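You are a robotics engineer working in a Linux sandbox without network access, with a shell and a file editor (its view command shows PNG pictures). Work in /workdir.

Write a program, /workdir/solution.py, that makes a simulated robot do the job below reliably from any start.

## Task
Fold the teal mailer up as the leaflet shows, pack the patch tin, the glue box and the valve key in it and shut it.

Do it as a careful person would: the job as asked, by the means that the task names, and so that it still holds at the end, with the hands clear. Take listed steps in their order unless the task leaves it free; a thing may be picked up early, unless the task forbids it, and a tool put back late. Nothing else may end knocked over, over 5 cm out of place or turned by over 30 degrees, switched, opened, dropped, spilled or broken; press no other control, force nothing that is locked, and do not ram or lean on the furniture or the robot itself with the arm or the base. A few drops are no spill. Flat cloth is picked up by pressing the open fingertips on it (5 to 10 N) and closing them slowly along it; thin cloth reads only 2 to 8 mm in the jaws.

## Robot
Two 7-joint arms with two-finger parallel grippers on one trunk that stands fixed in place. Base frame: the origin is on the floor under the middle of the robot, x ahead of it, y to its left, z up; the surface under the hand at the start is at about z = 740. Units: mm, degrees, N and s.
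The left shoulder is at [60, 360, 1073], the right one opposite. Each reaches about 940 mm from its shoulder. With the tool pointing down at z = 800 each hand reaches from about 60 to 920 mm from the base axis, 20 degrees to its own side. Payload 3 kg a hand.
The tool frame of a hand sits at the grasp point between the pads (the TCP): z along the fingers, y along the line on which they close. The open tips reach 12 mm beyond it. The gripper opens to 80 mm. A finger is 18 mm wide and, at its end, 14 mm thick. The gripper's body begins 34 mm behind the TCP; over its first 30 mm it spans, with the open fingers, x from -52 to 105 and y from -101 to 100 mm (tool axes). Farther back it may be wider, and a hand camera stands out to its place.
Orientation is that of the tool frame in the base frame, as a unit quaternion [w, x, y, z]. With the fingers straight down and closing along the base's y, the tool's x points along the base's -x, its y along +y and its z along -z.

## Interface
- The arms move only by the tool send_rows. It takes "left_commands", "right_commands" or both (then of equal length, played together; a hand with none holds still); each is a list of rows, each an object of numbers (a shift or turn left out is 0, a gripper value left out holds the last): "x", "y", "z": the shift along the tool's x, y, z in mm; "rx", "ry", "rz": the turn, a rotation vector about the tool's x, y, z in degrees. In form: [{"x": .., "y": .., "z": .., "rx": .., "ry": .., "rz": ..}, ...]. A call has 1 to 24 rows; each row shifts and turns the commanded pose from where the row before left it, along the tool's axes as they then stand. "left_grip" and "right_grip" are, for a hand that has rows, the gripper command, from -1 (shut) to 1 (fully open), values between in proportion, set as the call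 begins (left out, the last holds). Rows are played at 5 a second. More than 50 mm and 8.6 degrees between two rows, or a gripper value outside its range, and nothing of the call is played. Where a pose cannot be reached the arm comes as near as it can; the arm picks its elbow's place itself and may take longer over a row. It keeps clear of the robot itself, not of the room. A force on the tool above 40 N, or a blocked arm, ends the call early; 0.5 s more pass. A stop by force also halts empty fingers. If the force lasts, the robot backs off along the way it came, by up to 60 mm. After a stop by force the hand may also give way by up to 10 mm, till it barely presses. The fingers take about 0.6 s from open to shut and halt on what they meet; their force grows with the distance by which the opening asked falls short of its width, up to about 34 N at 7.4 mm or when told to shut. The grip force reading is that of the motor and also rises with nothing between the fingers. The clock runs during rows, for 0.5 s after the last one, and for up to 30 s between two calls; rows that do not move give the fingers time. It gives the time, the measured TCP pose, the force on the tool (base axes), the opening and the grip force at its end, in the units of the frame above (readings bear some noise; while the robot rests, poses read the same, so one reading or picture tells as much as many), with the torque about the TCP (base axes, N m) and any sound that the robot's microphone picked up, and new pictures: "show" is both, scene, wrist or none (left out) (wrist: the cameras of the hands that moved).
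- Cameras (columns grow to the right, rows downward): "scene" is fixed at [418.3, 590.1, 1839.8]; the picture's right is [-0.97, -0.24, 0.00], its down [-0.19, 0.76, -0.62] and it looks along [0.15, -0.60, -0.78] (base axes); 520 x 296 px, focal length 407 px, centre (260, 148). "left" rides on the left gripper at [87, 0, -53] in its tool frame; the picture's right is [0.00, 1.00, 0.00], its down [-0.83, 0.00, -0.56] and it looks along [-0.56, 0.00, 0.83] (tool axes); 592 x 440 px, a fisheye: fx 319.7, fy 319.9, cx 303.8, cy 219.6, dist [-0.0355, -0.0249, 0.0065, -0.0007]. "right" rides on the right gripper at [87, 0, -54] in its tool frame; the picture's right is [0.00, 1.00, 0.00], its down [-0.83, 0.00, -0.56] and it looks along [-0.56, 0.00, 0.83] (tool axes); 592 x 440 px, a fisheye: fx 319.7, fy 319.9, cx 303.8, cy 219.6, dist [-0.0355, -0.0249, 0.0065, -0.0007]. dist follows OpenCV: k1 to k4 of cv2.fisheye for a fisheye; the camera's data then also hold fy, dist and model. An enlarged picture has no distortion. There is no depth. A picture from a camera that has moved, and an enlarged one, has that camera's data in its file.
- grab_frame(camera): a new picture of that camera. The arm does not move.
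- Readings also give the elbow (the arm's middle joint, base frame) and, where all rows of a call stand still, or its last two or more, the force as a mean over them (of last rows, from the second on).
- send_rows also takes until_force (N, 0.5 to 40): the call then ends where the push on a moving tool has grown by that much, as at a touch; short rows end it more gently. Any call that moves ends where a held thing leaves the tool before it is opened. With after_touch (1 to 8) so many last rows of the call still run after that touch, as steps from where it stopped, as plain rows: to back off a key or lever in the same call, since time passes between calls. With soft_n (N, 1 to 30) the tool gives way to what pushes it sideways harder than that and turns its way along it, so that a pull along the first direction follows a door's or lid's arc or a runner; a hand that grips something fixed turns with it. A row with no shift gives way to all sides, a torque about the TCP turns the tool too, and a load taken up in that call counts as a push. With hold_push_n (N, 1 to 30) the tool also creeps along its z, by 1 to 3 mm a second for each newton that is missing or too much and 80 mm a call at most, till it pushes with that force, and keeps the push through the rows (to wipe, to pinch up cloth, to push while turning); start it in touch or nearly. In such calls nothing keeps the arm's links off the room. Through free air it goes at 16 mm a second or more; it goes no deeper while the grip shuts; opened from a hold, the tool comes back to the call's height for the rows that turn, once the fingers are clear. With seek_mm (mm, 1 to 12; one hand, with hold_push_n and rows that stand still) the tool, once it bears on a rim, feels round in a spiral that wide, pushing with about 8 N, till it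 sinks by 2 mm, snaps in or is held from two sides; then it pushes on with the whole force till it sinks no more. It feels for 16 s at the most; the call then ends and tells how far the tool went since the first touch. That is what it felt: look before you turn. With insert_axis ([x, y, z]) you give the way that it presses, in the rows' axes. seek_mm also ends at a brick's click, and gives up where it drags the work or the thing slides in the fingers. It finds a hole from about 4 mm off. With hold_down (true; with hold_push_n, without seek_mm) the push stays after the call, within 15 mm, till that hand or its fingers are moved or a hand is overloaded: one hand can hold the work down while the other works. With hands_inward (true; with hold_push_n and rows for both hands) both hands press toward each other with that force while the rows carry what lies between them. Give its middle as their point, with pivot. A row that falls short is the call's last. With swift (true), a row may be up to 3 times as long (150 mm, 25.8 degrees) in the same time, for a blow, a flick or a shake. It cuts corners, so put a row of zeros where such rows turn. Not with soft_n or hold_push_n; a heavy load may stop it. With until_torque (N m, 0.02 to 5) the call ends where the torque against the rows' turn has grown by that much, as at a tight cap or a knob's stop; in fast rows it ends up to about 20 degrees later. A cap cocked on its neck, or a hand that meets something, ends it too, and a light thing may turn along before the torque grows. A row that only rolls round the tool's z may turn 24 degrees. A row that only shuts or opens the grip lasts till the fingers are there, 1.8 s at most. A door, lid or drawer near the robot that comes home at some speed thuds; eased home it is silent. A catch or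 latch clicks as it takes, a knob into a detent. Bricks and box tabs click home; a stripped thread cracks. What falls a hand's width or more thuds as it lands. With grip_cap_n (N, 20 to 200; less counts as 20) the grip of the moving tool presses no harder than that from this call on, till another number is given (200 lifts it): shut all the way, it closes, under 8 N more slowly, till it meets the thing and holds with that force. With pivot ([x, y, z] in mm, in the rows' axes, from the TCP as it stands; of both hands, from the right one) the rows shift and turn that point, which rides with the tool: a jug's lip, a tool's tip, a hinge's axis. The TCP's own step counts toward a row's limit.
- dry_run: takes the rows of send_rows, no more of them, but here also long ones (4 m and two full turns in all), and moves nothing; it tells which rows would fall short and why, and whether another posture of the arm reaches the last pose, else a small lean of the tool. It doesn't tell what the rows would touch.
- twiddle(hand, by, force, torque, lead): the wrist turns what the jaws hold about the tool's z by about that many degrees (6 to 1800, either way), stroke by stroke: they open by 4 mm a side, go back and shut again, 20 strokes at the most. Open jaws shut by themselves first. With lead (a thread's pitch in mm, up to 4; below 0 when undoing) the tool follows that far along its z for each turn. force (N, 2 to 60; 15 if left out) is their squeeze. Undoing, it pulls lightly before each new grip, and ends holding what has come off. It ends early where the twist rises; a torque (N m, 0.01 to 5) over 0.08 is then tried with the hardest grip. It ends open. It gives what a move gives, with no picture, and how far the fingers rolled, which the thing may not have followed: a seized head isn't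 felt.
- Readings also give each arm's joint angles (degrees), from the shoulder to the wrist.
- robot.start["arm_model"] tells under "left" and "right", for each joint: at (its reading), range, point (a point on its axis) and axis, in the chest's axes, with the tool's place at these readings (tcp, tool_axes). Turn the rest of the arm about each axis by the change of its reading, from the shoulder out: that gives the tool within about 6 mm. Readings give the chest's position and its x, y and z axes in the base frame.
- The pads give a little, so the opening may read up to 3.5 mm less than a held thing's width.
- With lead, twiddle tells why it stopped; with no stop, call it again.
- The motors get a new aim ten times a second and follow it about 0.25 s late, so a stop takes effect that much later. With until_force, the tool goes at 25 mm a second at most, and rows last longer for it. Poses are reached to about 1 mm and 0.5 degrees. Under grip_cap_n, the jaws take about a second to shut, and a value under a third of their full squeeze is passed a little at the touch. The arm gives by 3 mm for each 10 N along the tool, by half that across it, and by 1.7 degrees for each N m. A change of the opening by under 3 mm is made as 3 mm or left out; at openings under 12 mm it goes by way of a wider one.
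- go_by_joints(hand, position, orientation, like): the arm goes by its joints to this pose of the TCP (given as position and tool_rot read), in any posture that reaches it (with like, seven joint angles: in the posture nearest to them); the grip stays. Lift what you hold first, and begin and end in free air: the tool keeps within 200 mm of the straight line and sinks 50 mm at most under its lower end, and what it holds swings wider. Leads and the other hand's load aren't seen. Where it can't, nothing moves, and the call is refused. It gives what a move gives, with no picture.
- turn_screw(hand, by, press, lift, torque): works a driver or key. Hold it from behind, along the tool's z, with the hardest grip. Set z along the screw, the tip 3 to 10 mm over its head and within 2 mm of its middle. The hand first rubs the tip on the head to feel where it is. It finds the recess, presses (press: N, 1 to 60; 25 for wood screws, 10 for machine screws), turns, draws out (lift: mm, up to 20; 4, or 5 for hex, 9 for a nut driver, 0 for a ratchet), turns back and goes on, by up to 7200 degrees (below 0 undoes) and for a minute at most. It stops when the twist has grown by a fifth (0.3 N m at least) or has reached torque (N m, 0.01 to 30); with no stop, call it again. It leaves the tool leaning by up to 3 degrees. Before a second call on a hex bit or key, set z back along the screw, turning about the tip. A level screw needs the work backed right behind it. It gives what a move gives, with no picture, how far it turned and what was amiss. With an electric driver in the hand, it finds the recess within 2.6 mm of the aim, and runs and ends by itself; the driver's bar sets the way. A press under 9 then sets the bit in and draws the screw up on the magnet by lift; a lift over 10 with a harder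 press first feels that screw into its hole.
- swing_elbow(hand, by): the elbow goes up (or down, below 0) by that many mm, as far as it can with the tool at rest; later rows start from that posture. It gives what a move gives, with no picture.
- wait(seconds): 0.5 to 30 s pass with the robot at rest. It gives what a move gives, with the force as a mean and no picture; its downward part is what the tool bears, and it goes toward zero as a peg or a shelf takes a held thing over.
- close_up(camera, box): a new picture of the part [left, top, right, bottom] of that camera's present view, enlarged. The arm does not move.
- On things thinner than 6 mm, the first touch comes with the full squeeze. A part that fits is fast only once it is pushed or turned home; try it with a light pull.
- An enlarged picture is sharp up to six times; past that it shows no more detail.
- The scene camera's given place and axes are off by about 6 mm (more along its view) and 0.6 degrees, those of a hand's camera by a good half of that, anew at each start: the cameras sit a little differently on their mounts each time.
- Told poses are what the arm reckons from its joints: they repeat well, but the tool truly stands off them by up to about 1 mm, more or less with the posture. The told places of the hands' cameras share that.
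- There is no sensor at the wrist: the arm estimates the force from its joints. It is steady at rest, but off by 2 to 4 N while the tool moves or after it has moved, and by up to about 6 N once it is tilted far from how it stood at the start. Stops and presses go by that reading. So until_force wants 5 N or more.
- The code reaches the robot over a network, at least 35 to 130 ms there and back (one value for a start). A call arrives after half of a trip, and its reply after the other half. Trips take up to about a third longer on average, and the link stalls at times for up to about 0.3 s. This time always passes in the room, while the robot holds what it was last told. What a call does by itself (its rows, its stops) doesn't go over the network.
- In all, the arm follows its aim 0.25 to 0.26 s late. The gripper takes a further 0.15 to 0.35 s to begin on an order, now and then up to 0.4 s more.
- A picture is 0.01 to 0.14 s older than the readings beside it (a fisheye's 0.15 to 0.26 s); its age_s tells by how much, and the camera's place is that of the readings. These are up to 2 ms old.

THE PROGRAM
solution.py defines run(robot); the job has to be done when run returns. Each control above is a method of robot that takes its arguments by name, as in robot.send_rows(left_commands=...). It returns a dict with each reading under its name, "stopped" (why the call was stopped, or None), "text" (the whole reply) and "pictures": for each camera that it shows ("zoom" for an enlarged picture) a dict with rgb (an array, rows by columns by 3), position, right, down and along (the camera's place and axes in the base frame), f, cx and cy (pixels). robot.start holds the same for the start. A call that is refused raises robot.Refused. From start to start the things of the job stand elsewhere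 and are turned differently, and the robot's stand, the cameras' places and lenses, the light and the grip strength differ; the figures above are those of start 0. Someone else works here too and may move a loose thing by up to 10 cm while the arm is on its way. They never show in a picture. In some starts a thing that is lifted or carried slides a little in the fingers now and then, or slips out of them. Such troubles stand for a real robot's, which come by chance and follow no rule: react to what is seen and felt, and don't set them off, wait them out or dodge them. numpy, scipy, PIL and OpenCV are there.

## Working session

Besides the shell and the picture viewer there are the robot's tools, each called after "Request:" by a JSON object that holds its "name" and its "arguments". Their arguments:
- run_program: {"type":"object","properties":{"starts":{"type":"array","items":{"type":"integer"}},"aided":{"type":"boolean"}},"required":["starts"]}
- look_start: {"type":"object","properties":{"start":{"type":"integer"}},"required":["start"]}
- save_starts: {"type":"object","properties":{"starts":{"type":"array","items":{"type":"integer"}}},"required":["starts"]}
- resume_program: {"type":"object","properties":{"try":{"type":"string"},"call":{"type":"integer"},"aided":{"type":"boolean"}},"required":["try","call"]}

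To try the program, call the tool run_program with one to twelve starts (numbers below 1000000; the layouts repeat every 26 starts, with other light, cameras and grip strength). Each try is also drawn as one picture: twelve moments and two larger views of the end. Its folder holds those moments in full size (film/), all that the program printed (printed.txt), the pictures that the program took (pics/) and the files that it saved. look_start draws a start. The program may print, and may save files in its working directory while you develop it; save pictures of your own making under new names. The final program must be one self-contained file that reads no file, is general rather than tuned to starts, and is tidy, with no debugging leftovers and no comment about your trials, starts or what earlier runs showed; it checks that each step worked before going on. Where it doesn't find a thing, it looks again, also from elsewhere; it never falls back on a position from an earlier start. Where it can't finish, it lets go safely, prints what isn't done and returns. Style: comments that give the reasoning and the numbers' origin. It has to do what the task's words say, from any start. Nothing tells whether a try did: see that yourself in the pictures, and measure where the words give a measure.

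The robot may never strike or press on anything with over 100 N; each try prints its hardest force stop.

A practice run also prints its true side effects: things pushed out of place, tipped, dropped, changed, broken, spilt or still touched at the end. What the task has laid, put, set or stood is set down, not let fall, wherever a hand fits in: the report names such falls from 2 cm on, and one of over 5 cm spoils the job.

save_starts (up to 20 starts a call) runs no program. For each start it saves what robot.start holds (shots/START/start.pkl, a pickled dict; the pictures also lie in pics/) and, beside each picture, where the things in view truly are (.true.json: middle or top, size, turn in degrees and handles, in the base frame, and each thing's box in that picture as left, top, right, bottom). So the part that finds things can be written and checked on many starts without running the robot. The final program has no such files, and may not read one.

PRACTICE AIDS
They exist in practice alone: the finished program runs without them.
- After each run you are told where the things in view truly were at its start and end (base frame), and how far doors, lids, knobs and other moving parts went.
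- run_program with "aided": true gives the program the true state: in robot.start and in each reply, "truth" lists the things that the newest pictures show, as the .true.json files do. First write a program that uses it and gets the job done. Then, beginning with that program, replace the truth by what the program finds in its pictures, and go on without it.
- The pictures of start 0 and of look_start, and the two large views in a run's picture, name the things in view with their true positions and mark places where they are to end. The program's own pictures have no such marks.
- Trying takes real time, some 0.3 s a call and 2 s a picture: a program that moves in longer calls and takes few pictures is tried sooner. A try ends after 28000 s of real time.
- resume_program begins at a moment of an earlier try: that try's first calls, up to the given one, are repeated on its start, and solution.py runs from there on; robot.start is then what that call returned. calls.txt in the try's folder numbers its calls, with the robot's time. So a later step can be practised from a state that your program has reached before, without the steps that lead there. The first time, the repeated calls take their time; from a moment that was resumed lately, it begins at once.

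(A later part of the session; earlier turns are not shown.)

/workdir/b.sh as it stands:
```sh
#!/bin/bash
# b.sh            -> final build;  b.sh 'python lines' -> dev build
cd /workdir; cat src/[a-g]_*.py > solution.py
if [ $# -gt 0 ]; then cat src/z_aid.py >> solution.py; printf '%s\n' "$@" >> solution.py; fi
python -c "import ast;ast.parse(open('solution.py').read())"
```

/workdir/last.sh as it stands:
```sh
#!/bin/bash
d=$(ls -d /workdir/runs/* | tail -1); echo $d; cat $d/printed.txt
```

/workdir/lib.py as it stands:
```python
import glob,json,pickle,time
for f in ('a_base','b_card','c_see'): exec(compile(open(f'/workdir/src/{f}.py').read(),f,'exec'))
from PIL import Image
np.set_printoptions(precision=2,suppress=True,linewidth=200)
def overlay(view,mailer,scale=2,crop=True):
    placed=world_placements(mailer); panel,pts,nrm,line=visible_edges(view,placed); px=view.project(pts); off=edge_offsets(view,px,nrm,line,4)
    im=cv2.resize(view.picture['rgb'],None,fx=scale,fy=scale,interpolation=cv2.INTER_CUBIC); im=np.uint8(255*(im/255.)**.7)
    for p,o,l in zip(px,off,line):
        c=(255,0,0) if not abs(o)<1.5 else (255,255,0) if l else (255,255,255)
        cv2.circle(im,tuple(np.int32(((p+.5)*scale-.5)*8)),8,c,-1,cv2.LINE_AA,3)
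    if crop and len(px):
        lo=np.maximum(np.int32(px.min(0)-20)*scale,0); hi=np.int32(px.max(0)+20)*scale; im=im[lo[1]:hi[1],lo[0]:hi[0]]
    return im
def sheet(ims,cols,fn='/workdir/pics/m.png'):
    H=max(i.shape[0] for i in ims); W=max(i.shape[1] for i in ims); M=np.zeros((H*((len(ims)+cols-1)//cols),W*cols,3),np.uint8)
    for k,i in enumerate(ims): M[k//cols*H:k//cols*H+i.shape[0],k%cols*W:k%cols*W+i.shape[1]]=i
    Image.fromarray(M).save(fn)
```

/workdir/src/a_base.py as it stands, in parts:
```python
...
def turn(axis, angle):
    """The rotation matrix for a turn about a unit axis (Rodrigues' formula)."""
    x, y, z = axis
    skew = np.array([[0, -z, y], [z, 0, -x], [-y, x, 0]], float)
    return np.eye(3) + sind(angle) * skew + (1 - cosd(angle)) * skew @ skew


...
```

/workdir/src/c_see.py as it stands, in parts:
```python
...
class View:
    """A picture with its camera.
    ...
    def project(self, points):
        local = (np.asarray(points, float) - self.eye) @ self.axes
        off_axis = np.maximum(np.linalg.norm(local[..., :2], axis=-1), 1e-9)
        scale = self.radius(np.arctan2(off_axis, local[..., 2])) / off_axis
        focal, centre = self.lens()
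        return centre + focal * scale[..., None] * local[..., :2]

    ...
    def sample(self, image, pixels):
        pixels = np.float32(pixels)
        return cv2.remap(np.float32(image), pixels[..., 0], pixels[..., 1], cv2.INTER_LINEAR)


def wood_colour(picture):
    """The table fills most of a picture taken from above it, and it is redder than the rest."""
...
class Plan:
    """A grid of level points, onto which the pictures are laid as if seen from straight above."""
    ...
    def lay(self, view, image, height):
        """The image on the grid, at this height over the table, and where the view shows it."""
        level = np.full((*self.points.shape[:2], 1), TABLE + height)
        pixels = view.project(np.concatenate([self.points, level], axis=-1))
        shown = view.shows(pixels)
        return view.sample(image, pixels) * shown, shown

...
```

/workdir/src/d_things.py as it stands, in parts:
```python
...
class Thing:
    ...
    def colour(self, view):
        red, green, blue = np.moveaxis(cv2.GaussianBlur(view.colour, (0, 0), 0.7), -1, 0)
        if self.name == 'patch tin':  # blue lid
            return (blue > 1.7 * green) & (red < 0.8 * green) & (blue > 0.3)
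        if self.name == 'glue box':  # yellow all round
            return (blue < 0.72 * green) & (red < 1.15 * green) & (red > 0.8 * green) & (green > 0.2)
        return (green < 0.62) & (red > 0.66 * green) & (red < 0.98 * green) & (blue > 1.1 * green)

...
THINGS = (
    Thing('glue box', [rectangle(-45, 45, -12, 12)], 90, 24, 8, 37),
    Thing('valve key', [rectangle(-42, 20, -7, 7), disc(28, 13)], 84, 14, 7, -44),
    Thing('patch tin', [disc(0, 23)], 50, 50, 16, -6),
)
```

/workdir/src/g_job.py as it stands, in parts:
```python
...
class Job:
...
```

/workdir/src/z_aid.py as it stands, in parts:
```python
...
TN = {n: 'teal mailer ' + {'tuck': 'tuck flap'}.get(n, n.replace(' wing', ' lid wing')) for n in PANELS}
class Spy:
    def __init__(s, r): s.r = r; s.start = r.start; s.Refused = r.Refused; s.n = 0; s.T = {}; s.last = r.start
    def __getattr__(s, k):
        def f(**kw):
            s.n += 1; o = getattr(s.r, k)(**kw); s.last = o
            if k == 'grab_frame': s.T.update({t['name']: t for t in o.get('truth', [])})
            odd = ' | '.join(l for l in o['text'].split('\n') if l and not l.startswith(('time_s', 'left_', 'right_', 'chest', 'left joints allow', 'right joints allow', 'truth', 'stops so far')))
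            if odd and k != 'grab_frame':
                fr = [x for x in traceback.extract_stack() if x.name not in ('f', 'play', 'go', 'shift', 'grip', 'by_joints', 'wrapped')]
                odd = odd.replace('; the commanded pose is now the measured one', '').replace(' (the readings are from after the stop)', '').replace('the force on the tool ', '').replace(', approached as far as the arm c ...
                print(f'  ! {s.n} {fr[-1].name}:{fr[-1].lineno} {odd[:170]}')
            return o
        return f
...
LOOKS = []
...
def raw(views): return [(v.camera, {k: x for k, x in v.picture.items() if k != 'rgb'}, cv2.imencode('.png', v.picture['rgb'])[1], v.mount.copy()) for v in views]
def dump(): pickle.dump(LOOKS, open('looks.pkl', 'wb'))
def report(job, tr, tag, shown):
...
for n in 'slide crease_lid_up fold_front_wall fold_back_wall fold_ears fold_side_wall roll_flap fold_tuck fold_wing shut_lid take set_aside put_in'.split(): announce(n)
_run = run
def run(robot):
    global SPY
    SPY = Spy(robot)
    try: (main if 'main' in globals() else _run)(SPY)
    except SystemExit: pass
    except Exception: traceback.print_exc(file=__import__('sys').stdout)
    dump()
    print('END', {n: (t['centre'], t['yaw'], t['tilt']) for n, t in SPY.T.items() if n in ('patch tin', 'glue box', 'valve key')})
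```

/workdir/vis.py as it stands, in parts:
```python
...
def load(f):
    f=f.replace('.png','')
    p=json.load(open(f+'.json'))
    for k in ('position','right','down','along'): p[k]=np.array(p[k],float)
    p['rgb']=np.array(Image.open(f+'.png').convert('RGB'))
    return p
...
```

```bash
cd /workdir && ./last.sh; ls runs/060_start15 runs/060_start15/film; cat st2.py | head -120
```

```text
/workdir/runs/060_start15
  L0 n31 edge 448,0.0 [ 1.4 -0.6  0.9  0.1  0.3 -0.2] [ 1.6 -3.  -1.1  0.1 -0.4 -0.3] (571,50,-0) err [ 0.7 -0.4 -0.2] 
  L1 glue box [ 577.2 -290.    52.9] err [2.2 0.  3.9]
  L2 valve key [ 679.6 -607.2  174.9] err [  19.6 -385.2  -84.1]
  L3 patch tin [809.3 337.2   0. ] err [-0.7 -0.8 -0. ]
@ take glue box n31 60s
  L4 glue box [ 578.3 -284.9   48.7] err [ 3.3  5.1 -0.3]
@ set_aside glue box n39 74s
  L5 n52 q0.97 (571,50,-0) err [ 0.4 -0.3 -0.2] 
@ slide  n52 92s
  L6 n68 q0.98 (524,12,1) err [ 0.3 -0.5 -0.1] 
@ crease_lid_up  n68 123s
  L7 n90 q0.97 (524,11,1) err [-0.2 -0.6 -0.1] tip=14(+1)
@ fold_front_wall  n90 171s
  ! 99 fold_front_wall:1174 right hand out of reach: row 17 (row 17: the arm would meet the other arm; short by 7.0 mm and 0.0 degrees)
fold the front wall: a pose is out of reach
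  L8 n111 q0.65 (550,10,3) err [-0.2 -0.1  0.2] F=58(+12) lfe=0(-36) rfe=0(-11)
@ fold_front_wall  n111 218s
  ! 120 fold_front_wall:1174 right hand out of reach: row 11 (row 11: the arm would meet the other arm; short by 3.0 mm and 0.0 degrees)
fold the front wall: a pose is out of reach
  L9 n132 q0.78 (582,13,6) err [-0.3 -0.3 -0.2] F=61(+84) lfe=0(-35) rfe=0(-25)
@ fold_front_wall  n132 264s
  ! 142 fold_front_wall:1174 stopped in row 10 (left hand): the arm was blocked (hand on something outside)
fold the front wall: stopped in row 10 (left hand): the arm was blocked (hand on something outside); the commanded pose is now the measured one
  L10 n154 q0.95 (605,15,9) err [-0.3 -0.2  0.1] F=61(+0) lfe=0(+0) rfe=0(+1)
Not done: could not fold the front wall
END {'patch tin': ([810.0, 338.0, 748.0], 35.0, 0), 'glue box': ([574.0, -415.0, 748.0], 49.0, 0), 'valve key': ([668.0, -225.0, 748.0], -114.0, 0)}
runs/060_start15:
calls.txt
film
film.png
looks.pkl
pics
printed.txt
solution.py

runs/060_start15/film:
00_0s.png
01_16s.png
02_42s.png
03_64s.png
04_82s.png
05_101s.png
06_129s.png
07_153s.png
08_186s.png
09_222s.png
10_278s.png
11_310s.png
class Side:
    """w: the working hand, o: the other. Poses are written for w = right and mirrored for w = left."""
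    def __init__(s,d,w): s.d=d; s.w=w; s.o='left' if w=='right' else 'right'; s.m=np.eye(3) if w=='right' else M; s.c=w[0]
    def mir(s,x):
        if x is None: return None
        if isinstance(x,tuple): return (s.m@x[0],s.m@x[1]@s.m)
        return [s.mir(y) for y in x]
    def go(s,w=None,o=None,wg=None,og=None,**kw):
        return s.d.go(**{s.w:s.mir(w),s.o:s.mir(o),s.w[0]+'g':wg,s.o[0]+'g':og},**kw)
    def pose(s,k): return s.mir(s.d.pose(getattr(s,k)))
    def shift(s,k,*dp,**kw):
        p,R=s.pose(k); return s.go(**{k:(p+V(*dp),R)},**kw)
    def via(s,k,P,g=None):
        """turn the hand beside the box, where nothing is in the way of its 200 mm wide body"""
        sg=-1 if k=='w' else 1; p,R=s.pose(k); c=V(-30,sg*290,230)
        s.go(**{k:[(V(p[0],sg*max(sg*p[1],215),max(p[2],110)),R),(c,R)],k+'g':g},step=45,turn=8.4,loose=True)
        s.d.joint_move(getattr(s,k),s.mir((c,P[1])))
        s.go(**{k:P},step=45,turn=8.4)
def spin(R,sg):
    """the hand's turn about the vertical, within the range of its wrist (sg: +1 right arm)"""
    Q=R@D; a=np.degrees(np.arctan2(Q[1,0]-Q[0,1],Q[0,0]+Q[1,1]))
    return sg*((sg*a+115)%360-115)
def off(P,*dp): return (P[0]+V(*dp),P[1])
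def about(P,c,R): return (c+R@(P[0]-c),R@P[1])
def span(a,b,step): return np.linspace(a,b,int(np.ceil(abs(b-a)/step))+1)
def hold(s,pt,R,o,w,press=7,z0=8):
    s.go(o=at(V(*pt,45),R,o),og=w); s.go(o=at(V(*pt,z0),R,o),step=15)
    s.go(o=[at(V(*pt,z),R,o) for z in list(np.arange(z0-3,4.5,-3))+[4,3,3,2,0]+list(np.linspace(-2,3-press,3))],still=1,retry=2); s.d.log('hold',[s.o])
def unhold(s,up=45):
    s.shift('o',0,0,16,step=6); s.shift('o',0,0,up-6)
def drag(d,x,y,yaw,psi=-180):
    s=Side(d,'right')
    for k in range(3):
        dp=d.Rb.T@(V(x,y,740)-d.o); dy=yaw-np.degrees(np.arctan2(d.Rb[1,0],d.Rb[0,0]))
        if np.linalg.norm(dp)<4 and abs(dy)<2: return
        R=T(psi); hold(s,(0,0),R,(0,0,TIP),80,7)
        p0,R0=d.meas('left'); p,_=d.pose('left')
        d.go(left=(p+dp,Rz(dy)@R),step=6,turn=3,still=1)
        e=p0+dp-d.meas('left')[0]; e[2]=0
        d.go(left=(p+dp+e,Rz(dy)@R),step=3,still=1); d.log('drag',['left'])
        q=d.meas('left')[0]; d.go(left=(V(q[0],q[1],TIP+6),Rz(dy)@R),step=4); s.shift('o',0,0,60)
        d.locate('left')
def wall_pose(hu,r,a,R,v,gap=0,s=15):
    """closed fingers leaning to the front carry the edge of a panel that turns about u = hu"""
    e=V(-cosd(a),0,sind(a)); n=V(-sind(a),0,-cosd(a))
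    if a>55: return at(V(hu,v,1.5)+(r-s)*e+(1.5+gap)*n,R,(-FX,0,TIP))
    return at(V(hu,v,1.5)+r*e+(1.5+gap)*n,R,(-FX,0,TIP-s))
RF=T(0,FRONT,35)
def reverse_lift(d):
    s=Side(d,'right'); v=-28
    P=lambda a,gap=0: wall_pose(51.5,160,a,RF,v,gap)
    s.go(w=(V(-190,-150,120),T(0)),wg=0)
    hold(s,(85,0),T(-180,BACK,8),(FX,0,TIP),80,9)
    p=P(0,10)[0]; s.go(w=[(p+V(-30,0,60),RF),(p+V(-30,0,0),RF)]); s.go(w=P(0,10),step=10)
    s.go(w=[P(a) for a in range(0,43,3)],still=1); d.log('base up'); d.truth('','right')
    s.go(w=[P(a) for a in range(42,5,-3)]); s.shift('w',-40,0,0); unhold(s,60)
    d.A['B']=14; d.locate('right,left')
def front_wall(d):
    s=Side(d,"right"); v=-30
    hold(s,(22,22),T(-180,BACK,11),(FX,0,TIP),80,9,z0=14); d.locate('right')
    P=lambda a,gap=0: wall_pose(-51.5,57,a,RF,v,gap,np.interp(a,(100,140),(15,3)))
    p=P(0,10)[0]; s.go(w=(p+V(-30,0,0),RF)); s.go(w=P(0,10),step=10); d.free='F lfe rfe'
    s.go(w=[P(a) for a in range(0,136,8)]+[P(a) for a in range(134,168,3)],still=2); d.log('F 167'); d.truth('','right')
    s.go(w=[P(a) for a in range(156,60,-8)]); d.A.update(F=90,lfe=-37,rfe=-37); d.free=''; s.shift('w',-30,0,0); s.shift('w',0,-60,100); unhold(s,100); d.locate('right,left')
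RB=T(-90,RIGHT,45)
def lid_pose(a,gap=0,r=180):
    e=V(cosd(a),0,sind(a)); n=V(sind(a),0,-cosd(a)); sl=np.interp(a,(60,100),(15,22))
    pts=np.array([(x,y,z) for y in (-FY,FY) for x,z in ((FX,TIP-sl),(FX,TIP),(-FX,TIP))])@RB.T
    p=V(51.5,-71.5,1.5)+r*e; p[1]-=(RB@V(FX,0,TIP-sl))[1]
    return (p+n*(1.5+gap-(pts@n).min()),RB)
RS=T(-90,LEFT,12)
def back_wall(d):
    s=Side(d,'right'); P=lid_pose(15,10)
    s.via('w',(V(P[0][0],-210,130),RB),0)
    s.go(o=[(V(10,30,130),T(-90)),(V(-8,0,120),T(0)),(V(-8,0,80),T(0))]); hold(s,(-8,0),T(0),(0,0,TIP),80,z0=20)
    s.go(w=off(P,0,-45,0)); s.go(w=P,step=15); d.free='lid tuck rw lw B rbe lbe'
    s.go(w=[lid_pose(a) for a in range(20,81,5)]+[lid_pose(a) for a in range(75,29,-5)]); d.A['B']=32; unhold(s,100); d.locate('right')
    s.go(o=(V(0,195,110),RS),og=70); hold(s,(0,197),RS,(FX,0,TIP),70,9)
    s.go(w=[lid_pose(a) for a in range(35,146,5)],still=1); d.log('B 145'); d.truth('','left')
    s.go(w=[lid_pose(a) for a in range(140,54,-5)]); d.A.update(B=68,lid=4); d.free=''; s.shift('w',0,-90,0); unhold(s,100); d.locate('right,left,scene')
def ear_pose(k,W,a,R,z,rho=33,gap=0,ys=(-FY,FY),give=0):
    """The finger that stands outside the ear pushes it; a free wall gives way."""
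    sg=1 if k=='rbe' else -1; A={k:a,PAN[k][0]:W+(give*cosd(a) if not gap else 0)}; Rk,t=xf(k,A); n=Rk[:,2]; up=Rk[:,0]*sg
    pts=np.array([(x,y,TIP) for x in (-FX,FX) for y in ys])@R.T; low=pts[:,2].min()
    pts=np.vstack([pts,pts+np.outer((low+50-z-pts[:,2])/R[2,2],R[:,2])])
    w=np.exp((pts@n-(pts@n).max())/3.); c=w@pts/w.sum()
    p=pt(k,A,sg*51.5,-85-rho)-c; p-=n*(1.5+gap+(pts@n).max()-c@n)
    return p+up*(z-low-p[2])/up[2],R
def back_ear_pose(W,a,w,gap=0):
    az=np.interp(a,(0,100),(-96,-135)) if w else np.interp(a,(40,120),(-115,-150)); R=T(az+180,az,27)
    return ear_pose('rbe',W,a,R,28,np.interp(a,(20,80),(37,33)),gap,(-w/2-FY,-w/2) if w else (-FY,FY),8)
def pinch_pose(F,up=0): return about(at(V(-51.5,56,37+up),T(-90,LEFT,30),(0,0,TIP)),V(-51.5,0,1.5),Ry(F-90))
RFE=T(0,RIGHT,12)
def ears(s):
    d=s.d; c=s.c; F=d.A['F']; W=d.A['B']
    s.via('o',off(pinch_pose(F),-10,20,70),40); s.go(o=[pinch_pose(F,35),pinch_pose(F)],step=15); d.free='F'; s.go(og=0,still=3)
    s.go(o=pinch_pose(88,-1),turn=4,still=1); d.log('upright',[s.o]); d.A['F']=88; d.free=''
    P=lambda *a: back_ear_pose(W,*a); Q=P(0,50,12)
    s.via('w',off(Q,0,-45,70),50); s.go(w=[off(Q,0,-45,0),Q],step=20); d.free=c+'be'
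    s.go(w=[P(a,50) for a in range(0,101,10)]+[P(a,50) for a in range(90,29,-10)]); s.shift('w',0,-45,0); d.A[c+'be']=50; d.free=''; s.shift('w',0,0,90); d.locate(s.w+','+s.o)
    E=lambda a,gap=0: ear_pose('rfe',88,a,RFE,22,28,gap); a0=d.A[c+'fe']; Q=E(a0,12)
    s.go(w=off(Q,-5,-30,80),wg=0); s.go(w=[off(Q,0,0,60),Q],step=25); d.free=c+'fe'
    s.go(w=[E(a) for a in span(a0,180,10)],still=1); d.log('ear'); d.truth('',s.w+','+s.o); s.go(w=[E(a) for a in range(170,79,-10)]); d.A[c+'fe']=88; s.shift('w',0,-15,0); d.free=''; s.shift('w',0,-40,70)
    Q=P(48,0,8)
    s.go(w=off(Q,0,-45,70)); s.go(w=[off(Q,5,-35,0),Q],step=20); d.free=c+'be'
    s.go(w=[P(a,0) for a in range(50,151,10)]+[P(a,0) for a in range(140,69,-10)]); d.A[c+'be']=77; s.shift('w',0,-30,0); d.free=''; s.shift('w',-10,-40,90)
    s.go(o=pinch_pose(F,-1),turn=4); s.go(og=40,still=2); d.A['F']=F; s.go(o=pinch_pose(F,45),step=20); s.shift('o',0,40,50); d.locate(s.w+','+s.o+',scene')
def lid_grip_pose(B,lid,roll=0,out=0):
    """the other hand pinches the lid from its side, across the tuck's crease"""
    A=dict(B=B,lid=lid); R=Ry(90-B-lid)@T(-90,LEFT,55)
    return about(at(pt('lid',A,203,54),R,(0,0,TIP+out)),V(0,88,0),Rx(-roll))
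def grip_lid(s,to):
    d=s.d; d.locate(s.o+','+s.w+',scene'); B,lid=d.A['B'],d.A['lid']
    s.via('o',lid_grip_pose(B,lid,0,70),60); s.go(o=lid_grip_pose(B,lid),step=15); d.free='lid tuck lw rw'; s.go(og=0,still=4); d.log('lid pinch',[s.o])
    s.go(o=[lid_grip_pose(b,lid) for b in span(B,to,3)],still=1); d.A['B']=to; d.free=''; d.log('lid up',[s.o]); d.truth('',s.w+','+s.o)
def drop_lid(s,to):
    d=s.d; d.free='lid tuck lw rw'; s.go(o=[lid_grip_pose(b,d.A['lid']) for b in span(d.A['B'],to,3)]); d.A['B']=to; s.go(og=60,still=2); d.free=''; s.go(o=lid_grip_pose(to,d.A['lid'],0,80),step=25)
def flap_pose(a,gap=0,u=-42):
    e=V(0,-cosd(a),sind(a)); n=V(0,-sind(a),-cosd(a)); h=V(u,-88,1.5)
    if a>45: return at(h+101.5*e+(1.5+gap)*n,RB,(FX,0,TIP))
```

View /workdir/start0/pics/000_scene.png

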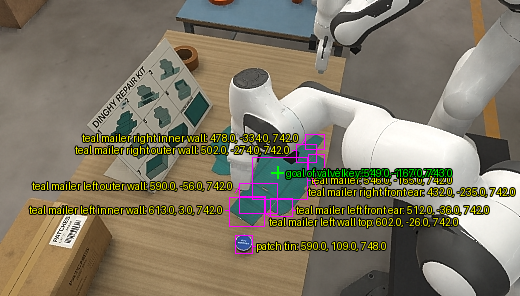

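View /workdir/runs/060_start15/film.png

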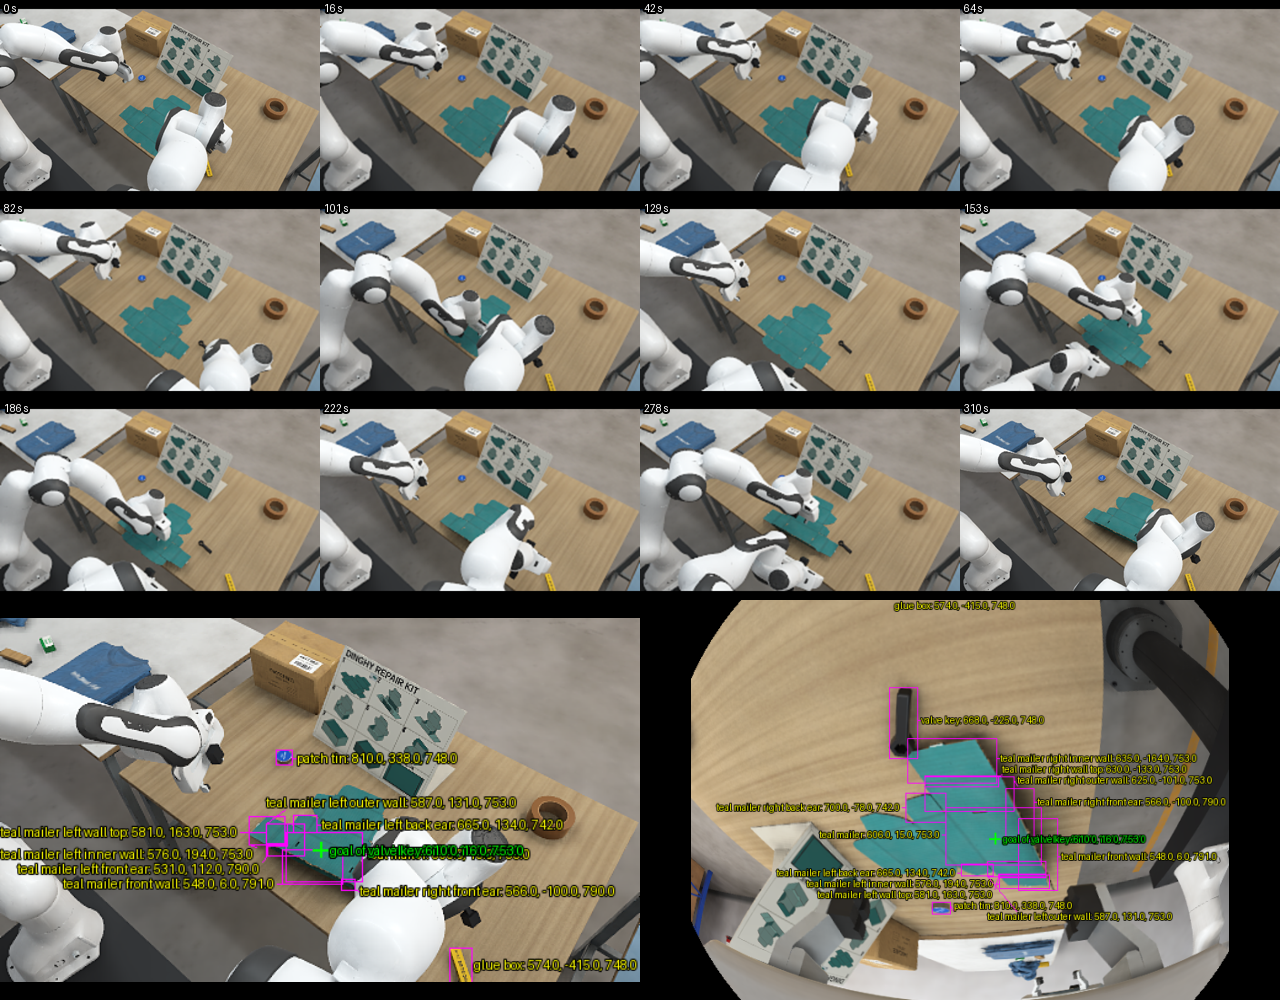

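```bash
cd /workdir && sed -n 88,102p runs/060_start15/calls.txt | cut -c1-300; python -c "
import pickle
s=pickle.load(open('shots/7/start.pkl','rb'));print(s['arm_model'])"
```

```text
88 169.6 s grab_frame
89 169.7 s grab_frame
90 171.4 s send_rows
91 174.9 s go_by_joints
92 177.3 s send_rows
93 180.2 s go_by_joints
94 183.0 s send_rows
95 185.6 s send_rows
96 188.8 s send_rows
97 190.6 s send_rows
98 191.8 s send_rows
99 195.9 s send_rows
100 197.1 s send_rows
101 198.5 s send_rows
102 200.1 s send_rows
{'left': {'at': [25.41, -2.17, 4.52, 123.54, 0.19, 58.63, 29.84], 'range': [[-164.0, 164.0], [-99.0, 99.0], [-164.0, 164.0], [6.0, 174.0], [-164.0, 164.0], [-33.0, 179.0], [-209.0, 119.0]], 'point': [[60.0, 360.0, 0.0], [60.0, 360.0, 0.0], [49.2, 365.1, 315.8], [120.6, 324.0, 318.9], [442.2, 139.3, 189.4], [442.2, 139.3, 189.4], [518.5, 95.6, 82.4]], 'axis': [[0.0, 0.0, -1.0], [0.4291, 0.9032, 0.0], [0.0343, -0.0163, -0.9993], [0.4989, 0.8667, 0.003], [-0.7407, 0.4246, 0.5206], [0.4974, 0.8675, 0.0001], [-0.0001, -0.0001, 1.0]], 'slides': [False, False, False, False, False, False, False], 'tcp': [518.5, 95.6, -17.6], 'tool_axes': [[-1.0, -0.0003, -0.0001], [-0.0003, 1.0, 0.0001], [0.0001, 0.0001, -1.0]]}, 'right': {'at': [0.88, -12.73, -0.3, 133.5, -0.09, 59.22, 0.63], 'range': [[-164.0, 164.0], [-99.0, 99.0], [-164.0, 164.0], [6.0, 174.0], [-164.0, 164.0], [-33.0, 179.0], [-209.0, 119.0]], 'point': [[60.0, -360.0, 0.0], [60.0, -360.0, 0.0], [-9.6, -361.1, 308.2], [70.8, -360.3, 326.4], [443.0, -356.3, 200.9], [443.0, -356.3, 200.9], [531.0, -355.4, 93.9]], 'axis': [[0.0, 0.0, 1.0], [-0.0154, 0.9999, 0.0], [-0.2204, -0.0034, 0.9754], [-0.0103, 0.9999, 0.0012], [0.8592, 0.0094, -0.5116], [-0.011, 0.9999, -0.0001], [0.0003, -0.0001, -1.0]], 'slides': [False, False, False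, False, False, False, False], 'tcp': [531.0, -355.4, -6.1], 'tool_axes': [[-1.0, 0.0, -0.0003], [0.0, 1.0, -0.0001], [0.0003, -0.0001, -1.0]]}}
```

```bash
cd /workdir && python - <<'E'
s=open('src/z_aid.py').read()
s=s.replace("""            if odd and k != 'grab_frame':
                fr = [x for x in traceback.extract_stack() if x.name not in ('f', 'play', 'go', 'shift', 'grip', 'by_joints', 'wrapped')]
""","""            fr = [x for x in traceback.extract_stack() if x.name not in ('f', 'play', 'go', 'shift', 'grip', 'by_joints', 'wrapped', 'wait')]
            CALLS.append(dict(n=s.n, k=k, at=[(x.name, x.lineno) for x in fr[-3:]], odd=odd, kw=kw, **{a: b for a, b in o.items() if a.startswith(('left_', 'right_', 'time_s'))}))
            if odd and k != 'grab_frame':
""")
s=s.replace("class Spy:","CALLS = []\nclass Spy:")
s=s.replace("def dump(): pickle.dump(LOOKS, open('looks.pkl', 'wb'))","def dump(): pickle.dump(LOOKS, open('looks.pkl', 'wb')); pickle.dump((CALLS, STATES), open('calls.pkl', 'wb'))")
s=s.replace("_run = run\n","""STATES, RESUME, STEP = {}, None, [0]
KEEP = ('mailer', 'mounts', 'woods', 'edge', 'places', 'share', 'doubts', 'packed')
def counted(name):
    f = getattr(Job, name)
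    def wrapped(job, *a, **k):
        if name == 'carry' and a[1].__name__ != 'wrapped_put_in' and not getattr(job, 'cleared', 0): return f(job, *a, **k)
        job.cleared = 1; STEP[0] += 1
        if RESUME and STEP[0] < RESUME['step']: return
        if RESUME and STEP[0] == RESUME['step']: job.__dict__.update(copy.deepcopy(RESUME['job'])); job.arms.aims = dict(RESUME['aims'])
        STATES[job.robot.n] = copy.deepcopy(dict(step=STEP[0], n=job.robot.n, job={k: getattr(job, k) for k in KEEP if hasattr(job, k)}, aims=job.arms.aims, am=job.arms.models))
        return f(job, *a, **k)
    setattr(Job, name, wrapped)
counted('ensure')
def resume_from(blob):
    global RESUME
    RESUME = pickle.loads(__import__('base64').b64decode(blob))
    def survey(job): job.__dict__.update(copy.deepcopy(RESUME['job']))
    Job.survey, Job.clear_the_way = survey, lambda *a: None
    look = Job.look
    Job.look = lambda job, *a, **k: look(job, *a, **k) if STEP[0] >= RESUME['step'] else None
_run = run
""")
s=s.replace("    SPY = Spy(robot)\n","    SPY = Spy(robot)\n    if RESUME: SPY.n = RESUME['n']; SPY.start = {**robot.start, 'arm_model': RESUME['am']}\n")
s=s.replace("""        if name == 'carry' and a[1].__name__ != 'wrapped_put_in' and not getattr(job, 'cleared', 0): return f(job, *a, **k)
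        job.cleared = 1; STEP[0] += 1
""","        STEP[0] += 1\n")
open('src/z_aid.py','w').write(s)
E
cat > rs.sh <<'E'
#!/bin/bash
# rs.sh RUN N [python lines] -> dev build that resumes the run at its call N
cd /workdir; r=$(ls -d runs/$1_*); n=$2; shift; shift
blob=$(python -c "
import pickle,base64
S=pickle.load(open('$r/calls.pkl','rb'))[1]
if $n not in S: raise SystemExit(str(list(S)))
print(base64.b64encode(pickle.dumps(S[$n])).decode())") && ./b.sh "resume_from('$blob')" "$@" && echo $r
E
chmod +x rs.sh
cat > cl.py <<'E'
import sys,glob,pickle,numpy as np
np.set_printoptions(precision=0,suppress=True,linewidth=220)
def calls(run): return pickle.load(open(glob.glob(f'/workdir/runs/{int(run):03d}_*')[0]+'/calls.pkl','rb'))[0]
if __name__=='__main__':
    a,b=int(sys.argv[2]),int(sys.argv[3]); what=sys.argv[4] if len(sys.argv)>4 else 'q'
    for c in calls(sys.argv[1]):
        if a<=c['n']<=b and 'left_position' in c and c['k']!='grab_frame':
            hs=[h for h in ('left','right') if f'{h}_commands' in c['kw'] or c['kw'].get('hand')==h or 'b' in what]
            o=f"{c['n']} {c['at'][-1][0]}:{c['at'][-1][1]} {'J' if c['k']=='go_by_joints' else ''}"
            for h in hs:
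                o+=' '+h[0].upper()
                if 'q' in what: o+=str(np.array(c[h+'_joint angles']))
                if 'p' in what: o+=str(np.array(c[h+'_position']))
                if 'f' in what: o+=' F'+str(np.array(c[h+'_ft_force']))+f" w{c[h+'_grip_width']}"
            print(o,c['odd'][:60])
E
python - <<'E'
import pickle,base64,numpy as np
L=pickle.load(open('/workdir/runs/060_start15/looks.pkl','rb'))
print([ (i,l['kind']) for i,l in enumerate(L)])
exec(open('/workdir/lib.py').read()); exec(open('/workdir/src/d_things.py').read())
from PIL import Image
V=L[0]['views']; ims=[]
for cam,pic,png,mount in V[:4]:
    ims.append(cv2.imdecode(png,1))
cam,pic,png,mount=L[4]['views'][0]; ims.append(cv2.imdecode(png,1))
cam,pic,png,mount=L[10]['views'][1]; ims.append(cv2.imdecode(png,1))
sheet(ims,3)
E
```

```text
[(0, 'cal'), (1, 'thing'), (2, 'thing'), (3, 'thing'), (4, 'thing'), (5, 'look'), (6, 'look'), (7, 'look'), (8, 'look'), (9, 'look'), (10, 'look')]
```

View /workdir/pics/m.png

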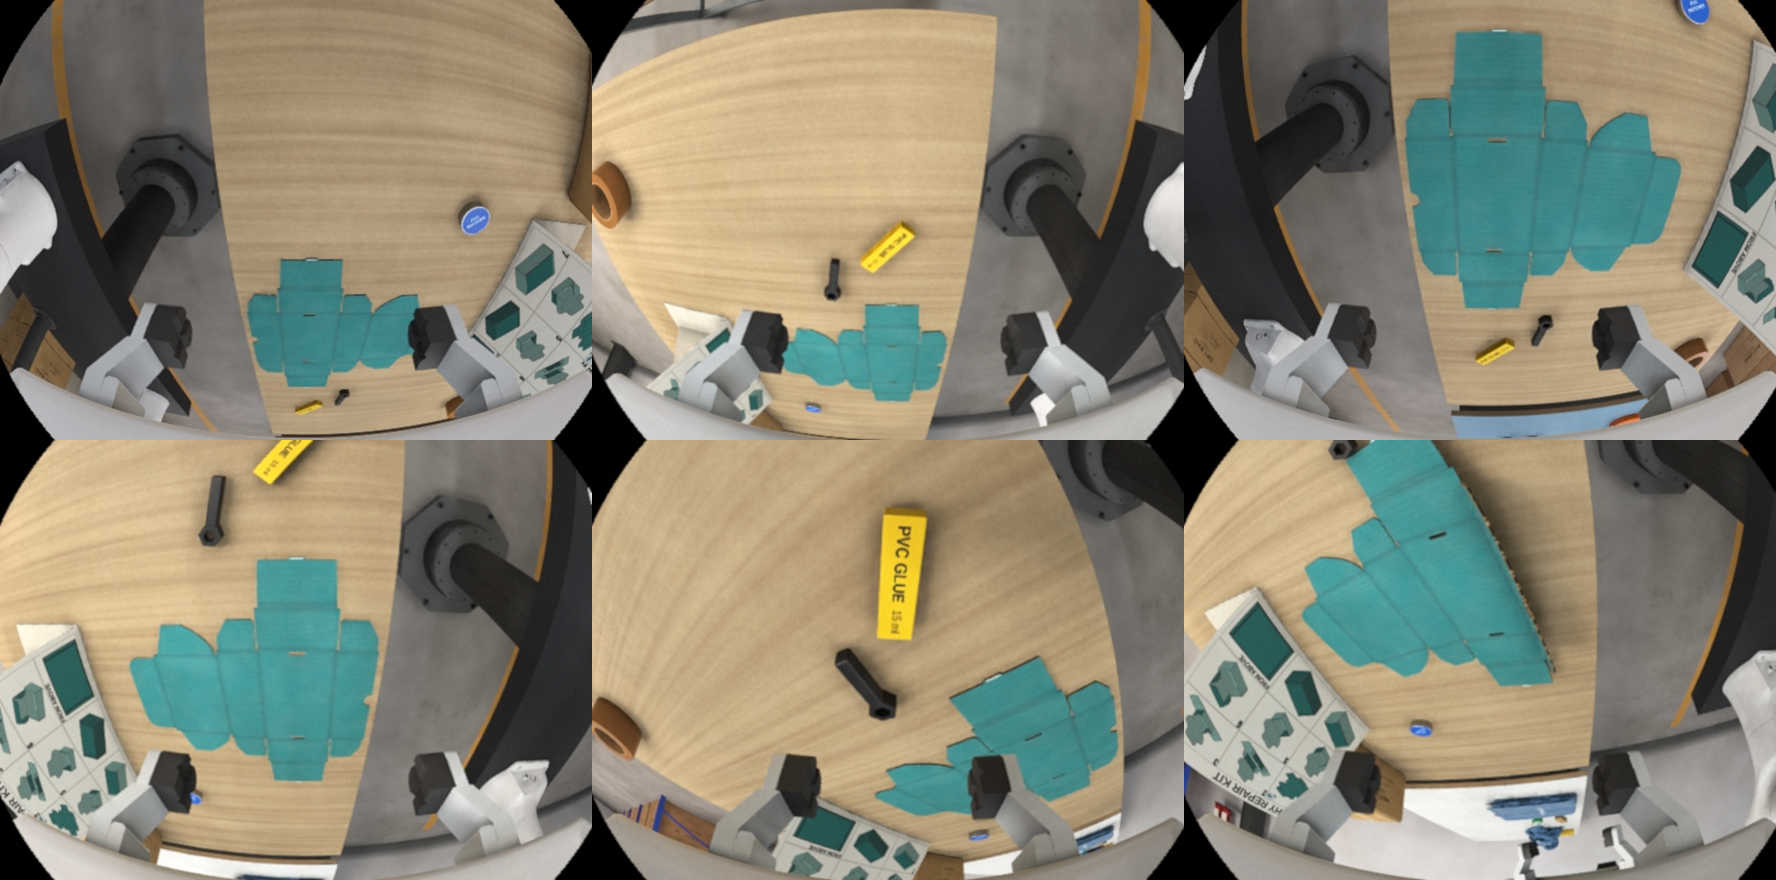

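```bash
cd /workdir && cat >> lib.py <<'E'
exec(compile(open('/workdir/src/d_things.py').read(),'d','exec'))
def looks(run): return pickle.load(open(glob.glob(f'/workdir/runs/{int(run):03d}_*')[0]+'/looks.pkl','rb'))
def mkviews(raw):
    o=[]
    for cam,pic,png,mount in raw:
        p={**pic,'rgb':cv2.imdecode(png,1)}; o.append(View(cam,p,mount.copy(),wood_colour(p)))
    return o
E
python - <<'E'
exec(open('/workdir/lib.py').read())
L=looks(60); T=L[0]['T']
for n in ('valve key','glue box','patch tin'): print(T[n])
ims=[]
for v,n in ((mkviews(L[4]['views'])[0],'valve key'),(mkviews(L[4]['views'])[0],'glue box'),(mkviews(L[0]['views'])[3],'valve key'),(mkviews(L[0]['views'])[0],'patch tin')):
    t=T[n]; R=turn(Z,t['yaw'])
    g=np.stack(np.meshgrid(np.arange(-60,60,.25),np.arange(-40,40,.25)),-1); P=np.concatenate([g,np.full(g.shape[:2]+(1,),8.)],-1)@R.T+t['centre']
    im=np.uint8(255*(v.sample(v.picture['rgb'],v.project(P))/255)**.6)
    for k in range(0,480,40): im[::4,k]=(255,0,0)
    for k in range(0,320,40): im[k,::4]=(255,0,0)
    ims.append(im); c=v.sample(v.colour,v.project(P)); print(n,c[160,200:260:20])
sheet(ims,2)
E
```

```text
{'name': 'valve key', 'centre': [660.0, -222.0, 748.0], 'size': [84.0, 28.0, 16.0], 'yaw': -101.0, 'tilt': 0, 'foot_top_z': [740.0, 756.0]}
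{'name': 'glue box', 'centre': [575.0, -290.0, 748.0], 'size': [90.0, 24.0, 16.0], 'yaw': 49.0, 'tilt': 0, 'foot_top_z': [740.0, 756.0]}
{'name': 'patch tin', 'centre': [810.0, 338.0, 748.0], 'size': [50.0, 50.0, 16.0], 'yaw': 35.0, 'tilt': 0, 'foot_top_z': [740.0, 756.0]}
valve key [[0.25 0.29 0.38]
 [0.25 0.29 0.38]
 [0.26 0.31 0.4 ]]
glue box [[1.26 1.24 0.54]
 [0.99 0.96 0.49]
 [1.32 1.31 0.43]]
valve key [[0.37 0.41 0.53]
 [0.37 0.42 0.53]
 [0.37 0.43 0.54]]
patch tin [[0.64 0.96 1.82]
 [0.67 1.   1.82]
 [0.7  1.04 1.85]]
```

View /workdir/pics/m.png

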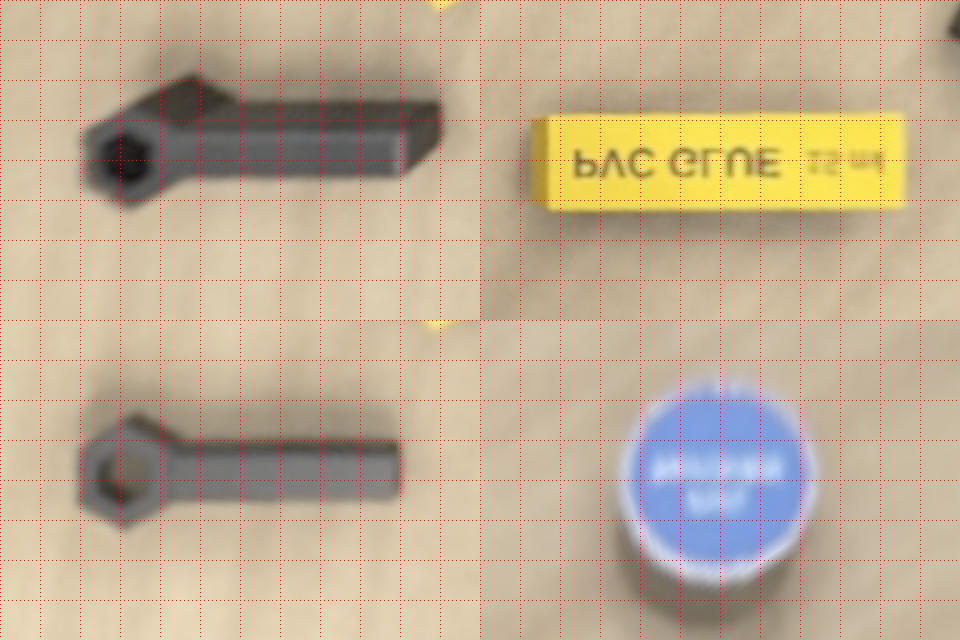

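```bash
cd /workdir && python - <<'E'
exec(open('/workdir/lib.py').read())
L=looks(60); V=mkviews(L[0]['views'])[:4]
plan=Plan((428,868),(-650,550),2); k=THINGS[1]; ims=[]
for v in V:
    e,sh=plan.lay(v,k.colour(v),7); w,_=plan.lay(v,v.wood|v.teal,7)
    ims.append(np.uint8(np.dstack([e,w*.6,sh*.3])*255))
sheet(ims,2)
E
```

```text
(no output)
```

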